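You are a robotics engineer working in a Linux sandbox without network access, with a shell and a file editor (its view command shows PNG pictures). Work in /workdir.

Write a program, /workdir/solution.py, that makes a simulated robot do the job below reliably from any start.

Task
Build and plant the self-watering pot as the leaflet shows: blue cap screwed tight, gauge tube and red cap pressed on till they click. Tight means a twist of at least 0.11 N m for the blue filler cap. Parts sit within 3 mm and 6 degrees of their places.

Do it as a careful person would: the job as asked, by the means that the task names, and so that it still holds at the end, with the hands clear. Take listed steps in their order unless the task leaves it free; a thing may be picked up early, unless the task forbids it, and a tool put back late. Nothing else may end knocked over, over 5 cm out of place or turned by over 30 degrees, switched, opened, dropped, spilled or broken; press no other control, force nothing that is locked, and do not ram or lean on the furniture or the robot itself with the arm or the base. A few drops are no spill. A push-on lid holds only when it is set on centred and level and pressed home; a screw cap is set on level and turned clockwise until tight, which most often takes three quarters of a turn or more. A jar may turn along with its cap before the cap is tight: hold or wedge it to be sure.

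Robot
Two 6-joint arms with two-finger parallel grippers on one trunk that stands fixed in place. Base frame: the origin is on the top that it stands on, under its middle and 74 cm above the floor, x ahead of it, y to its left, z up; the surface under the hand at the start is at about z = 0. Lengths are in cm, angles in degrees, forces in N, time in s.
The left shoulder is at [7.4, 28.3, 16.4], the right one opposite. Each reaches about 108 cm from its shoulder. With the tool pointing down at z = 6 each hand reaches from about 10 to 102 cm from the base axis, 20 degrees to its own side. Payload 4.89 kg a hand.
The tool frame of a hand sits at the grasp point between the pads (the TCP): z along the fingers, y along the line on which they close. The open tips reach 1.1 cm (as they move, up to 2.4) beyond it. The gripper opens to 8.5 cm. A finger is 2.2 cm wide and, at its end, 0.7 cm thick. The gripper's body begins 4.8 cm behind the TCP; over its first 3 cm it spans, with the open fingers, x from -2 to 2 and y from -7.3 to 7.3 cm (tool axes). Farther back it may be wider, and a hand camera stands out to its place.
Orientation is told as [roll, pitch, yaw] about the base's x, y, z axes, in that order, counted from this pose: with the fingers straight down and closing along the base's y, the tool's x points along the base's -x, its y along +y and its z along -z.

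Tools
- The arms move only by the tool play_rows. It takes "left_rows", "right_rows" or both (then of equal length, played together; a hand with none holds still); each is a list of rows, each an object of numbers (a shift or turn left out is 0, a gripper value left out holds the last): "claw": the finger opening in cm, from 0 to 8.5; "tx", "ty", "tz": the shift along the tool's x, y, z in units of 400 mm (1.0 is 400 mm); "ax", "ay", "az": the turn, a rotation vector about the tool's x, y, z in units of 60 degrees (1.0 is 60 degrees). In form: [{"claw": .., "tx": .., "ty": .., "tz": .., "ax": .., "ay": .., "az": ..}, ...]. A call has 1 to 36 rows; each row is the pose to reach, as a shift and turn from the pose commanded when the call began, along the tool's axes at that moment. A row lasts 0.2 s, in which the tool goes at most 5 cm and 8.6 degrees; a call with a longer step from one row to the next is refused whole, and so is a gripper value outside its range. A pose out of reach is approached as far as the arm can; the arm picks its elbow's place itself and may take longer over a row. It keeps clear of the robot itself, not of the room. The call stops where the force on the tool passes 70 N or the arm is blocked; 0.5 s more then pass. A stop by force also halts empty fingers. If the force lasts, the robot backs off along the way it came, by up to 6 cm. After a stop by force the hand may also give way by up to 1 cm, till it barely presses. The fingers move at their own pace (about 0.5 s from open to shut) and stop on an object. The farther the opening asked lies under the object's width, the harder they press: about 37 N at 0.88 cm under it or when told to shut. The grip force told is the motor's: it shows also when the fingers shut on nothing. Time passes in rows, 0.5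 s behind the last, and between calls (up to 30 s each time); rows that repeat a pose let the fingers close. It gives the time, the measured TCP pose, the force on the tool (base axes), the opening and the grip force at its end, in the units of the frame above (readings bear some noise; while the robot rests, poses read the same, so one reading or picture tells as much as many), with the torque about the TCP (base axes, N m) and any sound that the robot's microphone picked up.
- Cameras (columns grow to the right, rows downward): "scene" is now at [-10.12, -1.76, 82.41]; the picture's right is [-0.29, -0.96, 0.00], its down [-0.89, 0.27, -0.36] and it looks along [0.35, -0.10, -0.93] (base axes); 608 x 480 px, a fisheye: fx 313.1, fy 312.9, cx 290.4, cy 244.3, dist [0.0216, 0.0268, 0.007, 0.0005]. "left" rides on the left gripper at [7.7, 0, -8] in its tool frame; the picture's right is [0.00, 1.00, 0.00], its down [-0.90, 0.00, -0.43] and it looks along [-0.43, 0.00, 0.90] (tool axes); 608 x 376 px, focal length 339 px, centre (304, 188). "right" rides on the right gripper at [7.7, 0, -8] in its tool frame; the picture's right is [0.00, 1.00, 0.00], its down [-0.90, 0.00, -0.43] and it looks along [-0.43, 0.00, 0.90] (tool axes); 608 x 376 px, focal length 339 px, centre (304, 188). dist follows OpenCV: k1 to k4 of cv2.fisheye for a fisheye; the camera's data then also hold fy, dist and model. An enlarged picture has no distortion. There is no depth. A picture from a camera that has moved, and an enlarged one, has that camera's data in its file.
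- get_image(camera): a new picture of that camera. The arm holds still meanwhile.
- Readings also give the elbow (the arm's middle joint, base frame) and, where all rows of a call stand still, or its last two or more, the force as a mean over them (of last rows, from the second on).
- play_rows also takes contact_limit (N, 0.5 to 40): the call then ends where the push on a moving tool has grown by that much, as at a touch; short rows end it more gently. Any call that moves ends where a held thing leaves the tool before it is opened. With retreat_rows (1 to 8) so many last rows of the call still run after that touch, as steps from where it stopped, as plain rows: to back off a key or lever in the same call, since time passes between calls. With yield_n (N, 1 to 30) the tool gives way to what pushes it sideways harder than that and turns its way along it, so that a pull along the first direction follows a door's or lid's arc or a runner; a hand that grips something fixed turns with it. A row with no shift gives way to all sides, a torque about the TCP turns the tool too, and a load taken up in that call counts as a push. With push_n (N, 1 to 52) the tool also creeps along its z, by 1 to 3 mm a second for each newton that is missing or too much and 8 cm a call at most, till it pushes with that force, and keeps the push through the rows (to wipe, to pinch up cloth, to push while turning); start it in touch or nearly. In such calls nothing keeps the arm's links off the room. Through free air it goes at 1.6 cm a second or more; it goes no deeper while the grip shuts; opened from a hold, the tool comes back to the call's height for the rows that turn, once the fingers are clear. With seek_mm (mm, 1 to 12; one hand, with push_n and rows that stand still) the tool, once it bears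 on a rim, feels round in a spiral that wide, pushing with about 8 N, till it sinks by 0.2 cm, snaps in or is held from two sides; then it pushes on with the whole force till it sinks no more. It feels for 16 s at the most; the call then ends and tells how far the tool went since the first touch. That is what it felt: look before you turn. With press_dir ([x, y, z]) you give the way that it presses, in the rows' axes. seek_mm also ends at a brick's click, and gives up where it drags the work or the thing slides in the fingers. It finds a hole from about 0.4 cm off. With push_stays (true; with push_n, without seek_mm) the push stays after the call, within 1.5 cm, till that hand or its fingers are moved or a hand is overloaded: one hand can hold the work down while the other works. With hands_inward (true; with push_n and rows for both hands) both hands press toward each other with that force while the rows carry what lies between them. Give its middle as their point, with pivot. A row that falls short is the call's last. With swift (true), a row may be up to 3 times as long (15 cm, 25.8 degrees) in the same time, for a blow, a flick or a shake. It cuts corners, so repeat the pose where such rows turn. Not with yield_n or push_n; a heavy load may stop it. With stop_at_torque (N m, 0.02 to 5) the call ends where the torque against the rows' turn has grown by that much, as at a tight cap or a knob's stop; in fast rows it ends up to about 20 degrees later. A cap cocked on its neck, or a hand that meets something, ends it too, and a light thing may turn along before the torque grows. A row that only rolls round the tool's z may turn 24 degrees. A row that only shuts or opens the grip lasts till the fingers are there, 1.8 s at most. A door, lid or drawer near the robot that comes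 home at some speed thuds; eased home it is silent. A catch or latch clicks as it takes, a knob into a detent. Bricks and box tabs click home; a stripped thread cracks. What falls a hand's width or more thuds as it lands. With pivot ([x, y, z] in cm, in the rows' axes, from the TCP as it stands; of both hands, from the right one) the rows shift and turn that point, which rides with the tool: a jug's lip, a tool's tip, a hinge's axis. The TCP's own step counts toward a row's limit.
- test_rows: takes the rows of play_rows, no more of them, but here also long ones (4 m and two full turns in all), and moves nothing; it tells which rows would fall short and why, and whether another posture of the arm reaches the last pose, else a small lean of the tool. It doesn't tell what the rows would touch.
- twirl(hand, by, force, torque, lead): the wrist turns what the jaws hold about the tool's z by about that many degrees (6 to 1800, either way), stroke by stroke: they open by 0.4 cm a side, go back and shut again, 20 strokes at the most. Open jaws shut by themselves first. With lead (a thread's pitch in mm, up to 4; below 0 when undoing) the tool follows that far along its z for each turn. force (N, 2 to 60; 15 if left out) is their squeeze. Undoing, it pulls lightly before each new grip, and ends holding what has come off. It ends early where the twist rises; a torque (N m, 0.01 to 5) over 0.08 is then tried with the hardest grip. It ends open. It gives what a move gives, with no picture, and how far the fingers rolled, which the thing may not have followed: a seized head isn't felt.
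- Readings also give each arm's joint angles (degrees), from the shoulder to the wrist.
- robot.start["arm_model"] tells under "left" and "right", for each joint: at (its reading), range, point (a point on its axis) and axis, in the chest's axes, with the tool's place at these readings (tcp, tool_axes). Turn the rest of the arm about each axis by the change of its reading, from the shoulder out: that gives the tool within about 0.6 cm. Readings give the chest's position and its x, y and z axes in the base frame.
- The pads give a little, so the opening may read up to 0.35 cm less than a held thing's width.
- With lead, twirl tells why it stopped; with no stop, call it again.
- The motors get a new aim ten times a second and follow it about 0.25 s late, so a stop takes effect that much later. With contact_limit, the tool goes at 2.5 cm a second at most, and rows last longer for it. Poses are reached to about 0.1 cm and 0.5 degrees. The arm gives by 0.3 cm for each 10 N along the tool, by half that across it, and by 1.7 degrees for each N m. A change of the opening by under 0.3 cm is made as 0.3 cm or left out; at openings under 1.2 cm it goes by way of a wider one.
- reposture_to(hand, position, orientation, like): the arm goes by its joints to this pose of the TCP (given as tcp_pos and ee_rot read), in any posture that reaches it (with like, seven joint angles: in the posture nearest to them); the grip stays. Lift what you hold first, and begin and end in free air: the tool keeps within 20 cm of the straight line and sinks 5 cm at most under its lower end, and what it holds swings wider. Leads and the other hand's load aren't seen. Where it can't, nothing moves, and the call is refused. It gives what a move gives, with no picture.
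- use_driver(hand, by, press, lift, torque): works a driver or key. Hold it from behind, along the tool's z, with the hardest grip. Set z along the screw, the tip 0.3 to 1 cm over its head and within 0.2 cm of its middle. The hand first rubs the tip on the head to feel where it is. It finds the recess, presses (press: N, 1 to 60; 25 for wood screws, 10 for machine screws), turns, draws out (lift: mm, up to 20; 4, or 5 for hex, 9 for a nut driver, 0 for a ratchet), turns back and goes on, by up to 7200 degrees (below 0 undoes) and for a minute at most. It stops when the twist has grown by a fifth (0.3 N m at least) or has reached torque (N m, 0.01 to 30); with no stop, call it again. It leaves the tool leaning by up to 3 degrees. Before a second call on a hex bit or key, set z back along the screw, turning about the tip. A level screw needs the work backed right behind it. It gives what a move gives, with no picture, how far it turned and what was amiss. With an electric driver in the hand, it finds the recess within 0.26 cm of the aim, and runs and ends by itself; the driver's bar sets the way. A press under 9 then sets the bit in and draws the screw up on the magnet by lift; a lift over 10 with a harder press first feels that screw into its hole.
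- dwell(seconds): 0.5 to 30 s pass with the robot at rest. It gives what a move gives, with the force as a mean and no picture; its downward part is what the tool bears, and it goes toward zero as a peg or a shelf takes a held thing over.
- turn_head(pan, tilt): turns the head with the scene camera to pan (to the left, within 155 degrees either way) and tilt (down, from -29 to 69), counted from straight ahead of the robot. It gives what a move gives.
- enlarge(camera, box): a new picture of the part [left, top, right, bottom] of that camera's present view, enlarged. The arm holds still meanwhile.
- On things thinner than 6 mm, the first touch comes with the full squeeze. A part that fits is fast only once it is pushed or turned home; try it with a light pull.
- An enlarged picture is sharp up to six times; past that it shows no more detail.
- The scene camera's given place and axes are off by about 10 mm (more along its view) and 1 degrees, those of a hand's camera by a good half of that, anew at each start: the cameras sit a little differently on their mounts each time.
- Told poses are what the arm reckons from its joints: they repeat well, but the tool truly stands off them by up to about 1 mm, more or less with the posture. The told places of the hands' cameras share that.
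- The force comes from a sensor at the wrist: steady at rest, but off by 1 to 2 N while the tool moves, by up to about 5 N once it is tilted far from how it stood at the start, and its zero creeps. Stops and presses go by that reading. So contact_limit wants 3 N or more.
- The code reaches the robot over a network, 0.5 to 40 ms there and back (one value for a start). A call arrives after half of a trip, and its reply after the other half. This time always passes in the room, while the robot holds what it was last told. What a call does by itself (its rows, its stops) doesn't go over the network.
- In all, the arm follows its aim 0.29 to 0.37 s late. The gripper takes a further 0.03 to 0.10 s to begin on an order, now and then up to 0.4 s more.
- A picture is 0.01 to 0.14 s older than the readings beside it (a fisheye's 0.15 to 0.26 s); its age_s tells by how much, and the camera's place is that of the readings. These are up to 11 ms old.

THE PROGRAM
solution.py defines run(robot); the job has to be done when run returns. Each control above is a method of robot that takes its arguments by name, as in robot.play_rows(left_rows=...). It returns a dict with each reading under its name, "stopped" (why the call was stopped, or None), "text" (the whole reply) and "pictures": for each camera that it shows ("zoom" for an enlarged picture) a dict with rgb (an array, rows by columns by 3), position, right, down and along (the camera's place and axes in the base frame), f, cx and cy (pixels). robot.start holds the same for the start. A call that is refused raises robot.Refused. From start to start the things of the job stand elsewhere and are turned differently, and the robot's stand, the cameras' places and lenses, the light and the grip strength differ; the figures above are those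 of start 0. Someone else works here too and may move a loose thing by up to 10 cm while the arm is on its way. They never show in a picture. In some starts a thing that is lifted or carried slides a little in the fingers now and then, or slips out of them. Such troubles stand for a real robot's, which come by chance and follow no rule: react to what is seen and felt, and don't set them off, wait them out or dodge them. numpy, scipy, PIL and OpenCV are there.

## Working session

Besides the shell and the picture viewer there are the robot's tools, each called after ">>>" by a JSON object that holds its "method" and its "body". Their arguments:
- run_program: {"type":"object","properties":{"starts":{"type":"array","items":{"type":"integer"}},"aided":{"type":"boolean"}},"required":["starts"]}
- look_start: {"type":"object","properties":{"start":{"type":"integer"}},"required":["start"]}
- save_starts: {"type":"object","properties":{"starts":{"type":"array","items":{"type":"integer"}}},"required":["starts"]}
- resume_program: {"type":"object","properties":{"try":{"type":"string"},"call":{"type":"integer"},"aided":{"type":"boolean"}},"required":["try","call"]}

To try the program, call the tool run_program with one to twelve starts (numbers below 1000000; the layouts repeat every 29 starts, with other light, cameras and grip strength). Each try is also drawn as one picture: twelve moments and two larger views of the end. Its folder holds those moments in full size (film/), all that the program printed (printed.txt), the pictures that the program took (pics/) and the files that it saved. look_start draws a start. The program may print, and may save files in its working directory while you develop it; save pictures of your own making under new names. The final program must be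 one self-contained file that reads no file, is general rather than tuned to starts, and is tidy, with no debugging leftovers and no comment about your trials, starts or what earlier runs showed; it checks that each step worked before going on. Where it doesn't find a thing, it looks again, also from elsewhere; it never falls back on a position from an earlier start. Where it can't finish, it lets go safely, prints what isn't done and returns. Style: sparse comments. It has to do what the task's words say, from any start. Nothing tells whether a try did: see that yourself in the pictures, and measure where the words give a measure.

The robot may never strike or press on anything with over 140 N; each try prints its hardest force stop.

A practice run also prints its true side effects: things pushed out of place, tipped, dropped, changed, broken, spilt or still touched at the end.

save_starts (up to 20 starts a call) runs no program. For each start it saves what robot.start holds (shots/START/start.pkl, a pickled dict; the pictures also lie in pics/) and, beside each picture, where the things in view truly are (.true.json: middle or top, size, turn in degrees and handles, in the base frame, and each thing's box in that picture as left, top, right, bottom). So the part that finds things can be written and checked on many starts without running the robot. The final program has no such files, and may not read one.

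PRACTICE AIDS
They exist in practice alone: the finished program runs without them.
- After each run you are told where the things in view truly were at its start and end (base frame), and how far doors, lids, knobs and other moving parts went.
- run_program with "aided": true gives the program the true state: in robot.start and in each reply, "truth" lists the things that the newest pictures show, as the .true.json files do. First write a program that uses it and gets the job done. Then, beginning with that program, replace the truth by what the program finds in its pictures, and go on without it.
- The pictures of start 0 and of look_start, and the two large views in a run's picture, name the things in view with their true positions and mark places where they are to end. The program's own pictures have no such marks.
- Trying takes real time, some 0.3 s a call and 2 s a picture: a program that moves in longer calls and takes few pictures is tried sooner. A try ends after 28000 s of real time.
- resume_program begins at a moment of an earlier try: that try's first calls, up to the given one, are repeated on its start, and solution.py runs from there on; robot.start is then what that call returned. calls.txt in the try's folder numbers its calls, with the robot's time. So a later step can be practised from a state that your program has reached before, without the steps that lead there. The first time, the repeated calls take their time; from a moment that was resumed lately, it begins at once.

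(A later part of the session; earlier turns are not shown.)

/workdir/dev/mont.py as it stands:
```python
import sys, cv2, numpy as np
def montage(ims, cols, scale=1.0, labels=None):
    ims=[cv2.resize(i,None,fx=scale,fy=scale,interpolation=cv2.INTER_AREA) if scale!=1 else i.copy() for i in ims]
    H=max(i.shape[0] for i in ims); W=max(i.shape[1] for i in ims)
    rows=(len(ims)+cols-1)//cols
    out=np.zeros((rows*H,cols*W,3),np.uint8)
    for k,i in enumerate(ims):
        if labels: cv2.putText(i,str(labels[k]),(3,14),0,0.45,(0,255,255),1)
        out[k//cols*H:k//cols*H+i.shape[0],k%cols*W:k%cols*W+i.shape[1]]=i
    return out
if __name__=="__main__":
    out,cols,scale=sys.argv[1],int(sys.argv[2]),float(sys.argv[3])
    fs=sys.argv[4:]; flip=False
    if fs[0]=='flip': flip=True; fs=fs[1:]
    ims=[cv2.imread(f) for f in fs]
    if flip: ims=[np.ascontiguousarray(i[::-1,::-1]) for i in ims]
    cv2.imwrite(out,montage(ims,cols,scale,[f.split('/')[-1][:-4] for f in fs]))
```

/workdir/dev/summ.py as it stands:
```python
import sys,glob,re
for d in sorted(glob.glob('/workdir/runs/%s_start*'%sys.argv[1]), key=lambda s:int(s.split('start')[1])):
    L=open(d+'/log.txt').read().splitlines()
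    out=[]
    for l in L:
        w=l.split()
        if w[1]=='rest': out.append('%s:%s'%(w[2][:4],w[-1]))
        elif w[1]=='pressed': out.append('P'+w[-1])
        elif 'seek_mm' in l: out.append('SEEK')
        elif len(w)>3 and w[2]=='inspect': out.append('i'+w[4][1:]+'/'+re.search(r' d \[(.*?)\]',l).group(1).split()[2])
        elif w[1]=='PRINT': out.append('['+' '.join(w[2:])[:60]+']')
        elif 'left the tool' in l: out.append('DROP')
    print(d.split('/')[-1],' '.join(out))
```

```bash
cd /workdir && python3 dev/summ.py 017; grep "inspect BLUE" runs/017_start3/log.txt | head -2; grep -B3 -A4 "PRINT" runs/017_start3/log.txt | head -12 | cut -c1-200; echo; grep -B3 -A4 "PRINT" runs/017_start2/log.txt | head -9 | cut -c1-200;echo; grep -A12 "== red" runs/017_start5/log.txt | cut -c1-200; echo; grep "STRAINER" runs/017_start9/log.txt | head -4|cut -c1-200; grep "twirl\|push_n" runs/017_start3/log.txt | cut -c1-330
```

```text
017_start1 wick:-0.02 i0.78/0.05 floa:-0.03 i0.75/0.16 deck:-0.05 i0.74/0. stra:-0.03 i0.88/-0.01 blue:0.53 i0.71/-0.03 gaug:0.19 P0.06 i0.67/0.06 red:0.15 P-0.18 i0.81/-0. inne:-0.07 i0.79/-0.06 plan:-0.03 i0.59/0. [cpu 39]
017_start2 wick:-0.02 i0.57/0.05 floa:-0.04 i0.80/0.05 deck:0.01 i0.74/-0.02 stra:0.01 i0.84/-0.01 blue:0.58 i0.71/0.03 gaug:0.15 P0.04 i0.76/0.06 [red cap: the red cap is not where it was] red:0.13 P-0.23 i0.82/0.02 inne:-0.06 i0.80/-0.07 plan:-0.00 i0.62/0. [cpu 38]
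017_start3 [wick: the wick is not where it was] wick:-0.04 i0.72/0.03 floa:-0.03 i0.80/-0.01 deck:0.04 i0.79/0.03 stra:0.11 i0.90/-0.01 blue:0.92 i0.51/0.26 i0.49/0.27 i0.50/0.26 i0.50/0.27 i0.49/0.26 i0.50/0.27 [trouble the blue cap would not go on] [cpu 30]
017_start4 wick:-0.06 i0.74/0.08 floa:-0.07 i0.83/0.01 deck:0.02 i0.78/0.03 stra:0.01 i0.88/-0.03 blue:0.54 i0.76/-0.04 gaug:0.18 P0.07 i0.74/0.13 red:0.14 P-0.09 i0.88/0.07 inne:-0.04 i0.73/-0.05 plan:0.00 i0.62/0.01 [cpu 38]
017_start5 wick:-0.07 i0.71/-0. SEEK floa:-0.23 i0.85/-0.03 deck:0.05 i0.74/-0.03 stra:0.02 i0.84/-0.01 blue:0.57 i0.73/-0. gaug:0.18 P0.06 i0.70/0.15 [red cap: the right hand did not get there (out of reach)] [red cap: no way to grip the red cap] [red cap: no way to grip the red cap] [red cap: no way to grip the red cap] [red cap: no way to grip the red cap] [red cap: no way to grip the red cap] [trouble the red cap would not go on] [cpu 42]
017_start6 wick:0.04 i0.66/0.09 floa:0.02 i0.77/0.12 deck:-0.04 i0.73/0.04 stra:0.03 i0.89/-0.02 blue:0.60 i0.68/0. SEEK gaug:0.18 P0.03 i0.70/0.02 red:0.17 P0.03 i0.87/0.04 inne:0.15 i0.84/-0.03 plan:0.01 i0.67/0.01 [cpu 37]
017_start7 wick:-0.04 i0.78/0.07 floa:-0.02 i0.85/0.12 deck:0.02 i0.75/-0.02 stra:0.03 i0.87/-0.01 blue:0.63 i0.74/0.1 gaug:0.22 P0.09 i0.67/0.2 red:0.14 P0.02 i0.85/0.06 inne:-0.00 i0.83/-0.02 plan:0.02 i0.60/0.02 [cpu 37]
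017_start9 wick:-0.09 i0.60/0.02 floa:0.02 i0.78/-0.03 deck:0.06 i0.77/0.03 [strainer: the strainer is not where it was] [strainer: the strainer was not found] [strainer: the strainer was not found] [strainer: the strainer was not found] [strainer: the strainer was not found] [strainer: the strainer was not found] [trouble the strainer would not go on] [cpu 32]
 380.7 #107 inspect BLUE_CAP q0.51 p0.52 n262 at [33.93 -3.22  5.51] d [ 0.06 -0.    0.26] r [-1.5  1.6 -0. ]
 380.7 #108 inspect BLUE_CAP q0.49 p0.50 n262 at [33.93 -3.22  5.52] d [ 0.06 -0.    0.27] r [-1.6  1.7 -0. ]
  84.8 #43 refit WICK q0.84 p0.41 n166 at [23.02 37.99  0.4 ] d [0.08 0.04 0.  ] r [0. 0. 0.]
  90.0   l play_rows {'contact_limit': 5} tcp [23.51 38.    4.29] F [-0.2  0.2 -0.1] M [-0.05 -0.03  0.02] w 1.85 
  90.0 #44 refit WICK q0.85 p0.12 n159 at [23.  38.   0.4] d [-0.02  0.01  0.  ] r [0. 0. 0.]
  90.0 PRINT wick: the wick is not where it was
  96.9 #45 spot WICK q0.85 p0.65 n160 at [22.96 37.94  0.4 ] d [-0.07  0.05  0.  ] r [0. 0. 0.]
  96.9 grasp wick left lean 16 yaw -0 twist -24 room 0.30 G [0.45 0.   3.91] 0.8s
 102.4 #46 refit WICK q0.84 p0.49 n166 at [23.03 38.01  0.4 ] d [0.07 0.08 0.  ] r [0. 0. 0.]
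 107.6   l play_rows {'contact_limit': 5} tcp [23.5  38.04  4.29] F [ 0.1  0.1 -0.2] M [-0.03  0.02  0.01] w 1.81 
--
 380.7 #110 inspect BLUE_CAP q0.50 p0.56 n262 at [33.93 -3.22  5.52] d [ 0.06 -0.01  0.27] r [-1.5  1.8  0. ]
 380.7 #111 inspect BLUE_CAP q0.49 p0.53 n262 at [33.93 -3.22  5.51] d [ 0.06 -0.    0.26] r [-1.6  1.7 -0. ]
 380.7 #112 inspect BLUE_CAP q0.50 p0.54 n262 at [33.93 -3.22  5.52] d [ 0.06 -0.01  0.27] r [-1.6  1.7  0. ]

 419.7 == red cap
 419.7 grasp red cap right lean 0 yaw -30 twist 6 room 0.60 G [0.   0.   2.61] 1.0s
 430.6 #128 refit RED_CAP q0.02 p0.05 n201 at [ 33.03 -45.01   0.  ] d [0.16 0.02 0.  ] r [0. 0. 0.]
 430.6 PRINT red cap: the red cap is not where it was
 437.2 #129 spot RED_CAP q0.88 p0.61 n203 at [ 38.47 -41.99   0.  ] d [-0.07 -0.04  0.  ] r [0. 0. 0.]
 437.2 grasp red cap right lean 0 yaw -45 twist -21 room 0.60 G [0.   0.   2.61] 1.1s
 443.4 #130 refit RED_CAP q0.82 p0.56 n202 at [ 38.53 -42.03   0.  ] d [ 0.06 -0.04  0.  ] r [0. 0. 0.]
 448.2   r play_rows {'contact_limit': 5} tcp [ 38.52 -41.99   2.62] F [ 0.2 -0.3 -0.2] M [0.04 0.   0.  ] w 4.08 
--

 442.3 == red cap
 442.3 grasp red cap right lean 32 yaw 90 twist 152 room 0.25 G [-0.   -1.07  2.83] 1.1s
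 452.7   r play_rows {} tcp [ 29.15 -40.93  14.65] F [-0.8 -0.7 -2.9] M [ 0.3  -0.09  0.01] w 3.29  right hand out of reach, approached as far as the arm can: row 17 (row 17: the arm would meet the ro
 453.9   r play_rows {} tcp [ 28.39 -40.94  13.29] F [-1.3 -1.3 -2.9] M [ 0.37 -0.16 -0.03] w 3.29  right hand out of reach, approached as far as the arm can: row 3 (row 3: the arm would meet the robo
 454.8   r play_rows {} tcp [ 28.39 -40.94  13.29] F [-1.1 -1.  -2.8] M [ 0.34 -0.12  0.  ] w 3.29  right hand out of reach, approached as far as the arm can: row 1 (row 1: the arm would meet the robo
 455.6   r play_rows {} tcp [ 28.39 -40.94  13.29] F [-1.1 -1.1 -2.9] M [ 0.33 -0.13 -0.02] w 3.29  right hand out of reach, approached as far as the arm can: row 1 (row 1: the arm would meet the robo
 456.4   r play_rows {} tcp [ 28.39 -40.94  13.29] F [-0.9 -1.1 -3. ] M [ 0.34 -0.12  0.  ] w 3.29  right hand out of reach, approached as far as the arm can: row 1 (row 1: the arm would meet the robo
 457.2   r play_rows {} tcp [ 28.39 -40.94  13.29] F [-1.3 -1.1 -3.1] M [ 0.37 -0.15 -0.03] w 3.29  right hand out of reach, approached as far as the arm can: row 1 (row 1: the arm would meet the robo
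 457.2 PRINT red cap: the right hand did not get there (out of reach)
 459.6 no grasp right red cap
 459.6 no grasp left red cap
 459.6 PRINT red cap: no way to grip the red cap
 464.4 no grasp right red cap

  75.3 #49 spot STRAINER q0.87 p0.76 n193 at [ 30.36 -17.88   0.4 ] d [ 0.08 -0.11  0.  ] r [0. 0. 0.]
 209.3 #86 refit STRAINER q0.02 p0.16 n212 at [ 30.45 -17.93   0.4 ] d [ 0.09 -0.05  0.  ] r [0. 0. 0.]
 215.0 #87 spot STRAINER q0.16 p0.31 n161 at [ 35.79 -24.27   0.4 ] d [-0.17  0.37  0.  ] r [0. 0. 0.]
 221.7 #88 spot STRAINER q0.21 p0.35 n197 at [ 36.39 -25.36   0.4 ] d [-0.04 -0.07  0.  ] r [0. 0. 0.]
 301.9   r twirl {'hand': 'right', 'by': 360, 'force': 15, 'torque': 0.06, 'lead': 2.0} tcp [34.   -3.15  8.75] F [-0.4  0.1  0.2] M [ 0.01 -0.07  0.02] w 4.41  fingers rolled: 360.0 strokes: 3
 329.1   r twirl {'hand': 'right', 'by': 360, 'force': 15, 'torque': 0.06, 'lead': 2.0} tcp [34.02 -3.05  8.59] F [-0.1 -0.1 -0.2] M [ 0.05 -0.03  0.02] w 4.41  fingers rolled: 360.0 strokes: 3
 363.4   r twirl {'hand': 'right', 'by': 360, 'force': 15, 'torque': 0.06, 'lead': 2.0} tcp [34.   -2.99  8.39] F [-0.2 -0.4  0. ] M [ 0.07 -0.05  0.02] w 4.41 the twist at the wrist rose to the torque asked for fingers rolled: 311.0 strokes: 4
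 371.8   r play_rows {'push_n': 12} tcp [34.02 -3.05  8.32] F [-2.8 -2.4 13.2] M [-0.01  0.04  0.1 ] w 2.92 
 373.7   r play_rows {'push_n': 12} tcp [34.05 -3.01  8.34] F [-2.9 -2.4 13.2] M [-0.08  0.06  0.15] w 2.92 
 375.5   r play_rows {'push_n': 12} tcp [34.05 -3.01  8.34] F [-3.4 -2.8 13.3] M [-0.03  0.    0.24] w 2.92 
```

```bash
cd /workdir && grep -A22 "== blue" runs/017_start3/log.txt | grep "#\|rest" | cut -c1-150; grep -B1 -m1 "inspect BLUE" runs/017_start3/log.txt | cut -c1-150; grep -h -B1 -A1 seek_mm runs/017_start{5,6}/log.txt | cut -c1-520; grep -m1 "meet the" runs/017_start5/log.txt | cut -c100-700;  python3 dev/mont.py /tmp/m.jpg 3 0.7 runs/017_start3/ov/{099,101,103,105,106,107}.jpg
```

```text
 246.6 #94 refit BLUE_CAP q0.77 p0.50 n260 at [ 26.59 -36.02   0.4 ] d [-0.01 -0.04  0.  ] r [0. 0. 0.]
 251.8 #95 refit BLUE_CAP q0.78 p0.39 n260 at [ 26.59 -36.03   0.4 ] d [ 0.   -0.01  0.  ] r [0. 0. 0.]
 257.1 #96 check_hold BLUE_CAP q0.78 p0.38 n211 at [ 26.58 -36.     2.18] d [-0.01  0.01  0.02] r [ 0.1 -0.1 -0. ]
 261.9 #97 track_assembly DECK_IN_TANK q0.74 p1.00 n533 at [36.62  1.83  5.1 ] d [-0.04  0.05  0.  ] r [0.  0.  0.1]
 261.9 #98 check_hold BLUE_CAP q0.74 p0.57 n210 at [34.1  -3.12 10.25] d [ 0.01  0.   -0.02] r [ 0.  0. -0.]
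 261.9 #99 track_mouth M3 q0.67 p1.00 n113 at [36.59  1.85  5.1 ] d [-0.03  0.02  0.  ] r [0. 0. 0.]
 263.6 #100 check_hold BLUE_CAP q0.79 p0.58 n210 at [33.96 -3.05  7.66] d [-0.    0.    0.01] r [-0.   0.1 -0. ]
 263.6 #101 track_mouth M3 q0.70 p1.00 n63 at [36.63  1.83  5.1 ] d [ 0.04 -0.01  0.  ] r [0. 0. 0.]
 265.1 #102 check_hold BLUE_CAP q0.80 p0.58 n209 at [34.   -3.17  7.65] d [0. 0. 0.] r [-0.   0.1  0. ]
 265.1 #103 track_mouth M3 q0.56 p1.00 n84 at [36.57  1.77  5.1 ] d [-0.06 -0.07  0.  ] r [0. 0. 0.]
 266.5 #104 check_hold BLUE_CAP q0.79 p0.57 n210 at [34.02 -3.15  7.64] d [-0. -0.  0.] r [ 0. -0. -0.]
 266.5 #105 track_mouth M3 q0.65 p1.00 n54 at [36.61  1.83  5.1 ] d [0.04 0.06 0.  ] r [0. 0. 0.]
 271.6 rest blue cap 0.92
 380.7 #106 track_mouth M3 q0.46 p1.00 n37 at [36.51  1.69  5.1 ] d [-0.1  -0.14  0.  ] r [0. 0. 0.]
 380.7 #107 inspect BLUE_CAP q0.51 p0.52 n262 at [33.93 -3.22  5.51] d [ 0.06 -0.    0.26] r [-1.5  1.6 -0. ]
 138.8   l play_rows {'contact_limit': 4} tcp [26.74  2.42  9.27] F [ 1.1 -0.7 -0.2] M [0.16 0.2  0.02] w 0.31 stopped in row 10 (left hand): the force on the tool changed by as much as was asked; the commanded pose now l
 156.6   l play_rows {'push_n': 9, 'seek_mm': 2.5, 'press_dir': [-0.1409012319375826, 0.0, 0.9900236577165573]} tcp [26.88  2.31  8.42] F [ 0.1 -0.3  8.3] M [0.   0.14 0.03] w 0.31  the left tool went since the first touch: [0.12, -0.1, -0.11]
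 156.6 rest float -0.23
--
 422.5   l play_rows {'contact_limit': 4} tcp [43.43  1.94 10.79] F [0.4 0.7 0.1] M [-0.1   0.05  0.01] w 1.76 stopped in row 10 (left hand): the force on the tool changed by as much as was asked; the commanded pose now l
 429.9   l play_rows {'push_n': 9, 'seek_mm': 2.5, 'press_dir': [0.0017453283658983092, -0.005235955856592642, 0.9999847691815926]} tcp [43.33  2.23 10.3 ] F [0.9 0.2 1.2] M [-0.05  0.02 -0.02] w 1.76 stopped in row 3 (left hand): it sank and bears again, or is held from two sides; the commanded pose is now th the left tool went since the first touch: [-0.1, 0.27, 0.03]
 429.9 rest gauge tube 0.18
 right hand out of reach, approached as far as the arm can: row 17 (row 17: the arm would meet the robot's body; short by 1.8 cm and 7.0 degrees)
```

View /tmp/m.jpg

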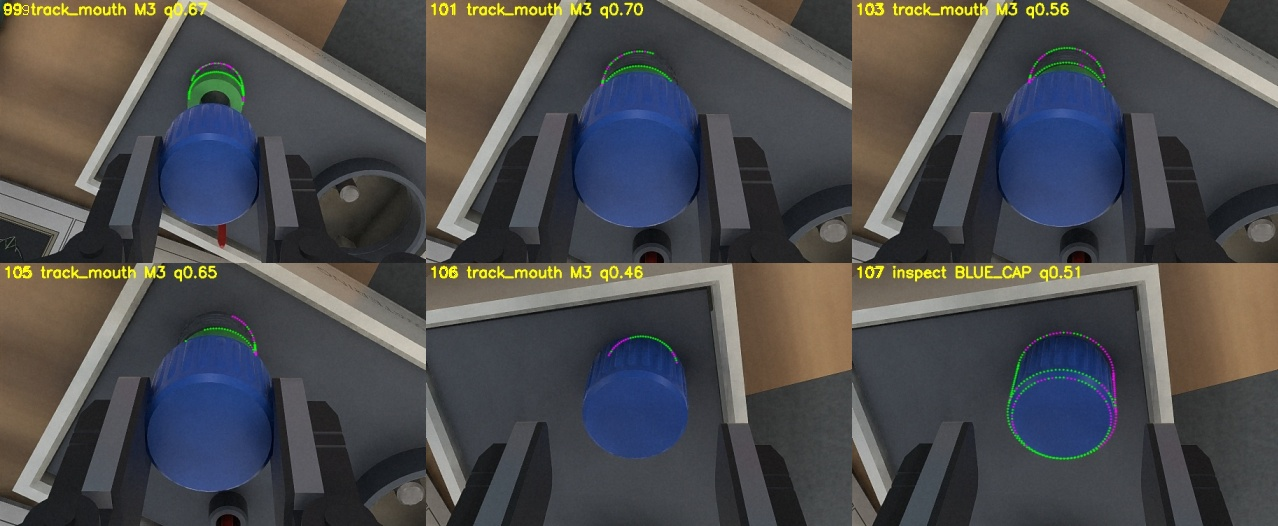

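```bash
cd /workdir && ls runs/017_start9/film; python3 - <<'EOF'
import cv2,glob,numpy as np
rows=[]
for r,ks in (('017_start9',range(3,9)),('015_start0',range(3,9)),('017_start2',range(5,11))):
    f=sorted(glob.glob(f'runs/{r}/film/*'))
    ims=[]
    for k in ks:
        im=cv2.imread(f[k]); h,w=im.shape[:2]
        c=im[int(h*.5):int(h*.8),int(w*.5):int(w*.85)]
        c=cv2.resize(c,(250,170),interpolation=cv2.INTER_CUBIC); cv2.putText(c,f[k].split('/')[-1][:-4],(2,12),0,.45,(0,255,255),1); ims.append(c)
    rows.append(np.hstack(ims))
cv2.imwrite('/tmp/m.jpg',np.vstack(rows))
EOF
```

```text
00_0s.png
01_25s.png
02_50s.png
03_69s.png
04_92s.png
05_108s.png
06_137s.png
07_165s.png
08_218s.png
09_259s.png
10_326s.png
11_366s.png
```

View /tmp/m.jpg

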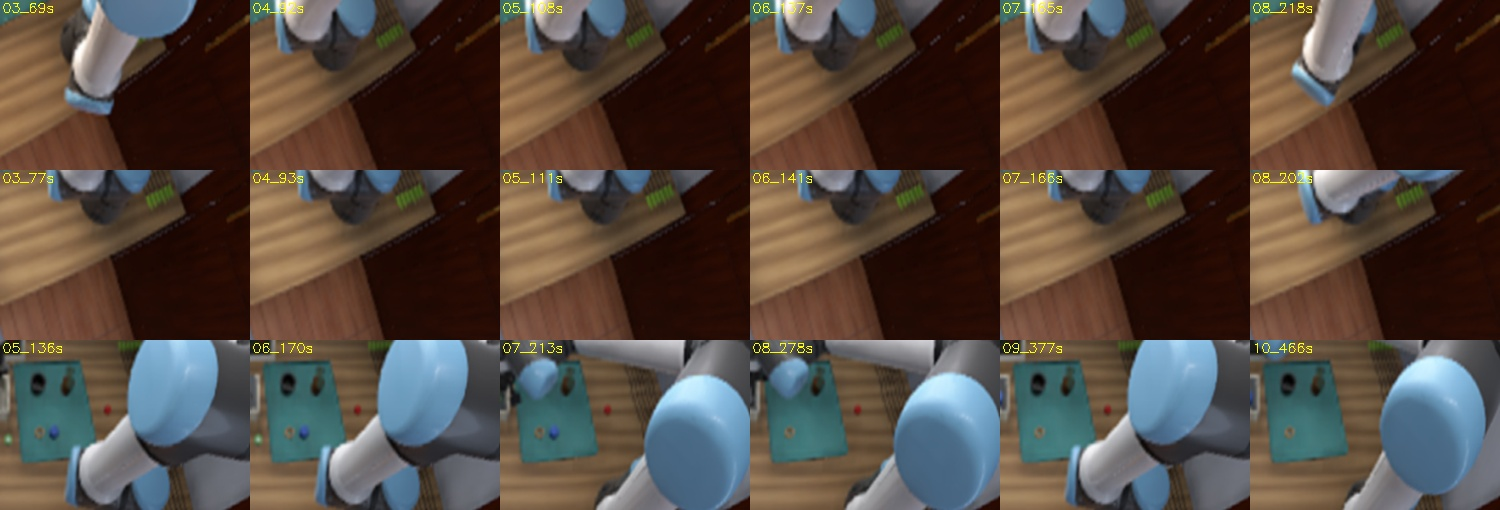

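```bash
cd /workdir && python3 - <<'EOF'
import cv2,glob,numpy as np
rows=[]
for r,ks,b in (('017_start9',range(1,7),(.2,.5,.42,.75)),('015_start0',range(1,7),(.25,.55,.42,.75)),('017_start2',range(0,6),(.5,.8,.45,.78))):
    f=sorted(glob.glob(f'runs/{r}/film/*'))
    ims=[]
    for k in ks:
        im=cv2.imread(f[k]); h,w=im.shape[:2]
        c=im[int(h*b[0]):int(h*b[1]),int(w*b[2]):int(w*b[3])]
        c=cv2.resize(c,(250,170),interpolation=cv2.INTER_CUBIC); cv2.putText(c,f[k].split('/')[-1][:-4],(2,12),0,.45,(0,255,255),1); ims.append(c)
    rows.append(np.hstack(ims))
cv2.imwrite('/tmp/m.jpg',np.vstack(rows))
EOF
grep "spot RED" runs/017_start2/log.txt | cut -c1-100
```

```text
  72.1 #42 spot RED_CAP q0.87 p0.66 n203 at [ 32.88 -45.04   0.  ] d [0.01 0.06 0.  ] r [0. 0. 0.]
 437.2 #129 spot RED_CAP q0.88 p0.61 n203 at [ 38.47 -41.99   0.  ] d [-0.07 -0.04  0.  ] r [0. 0. 0
```

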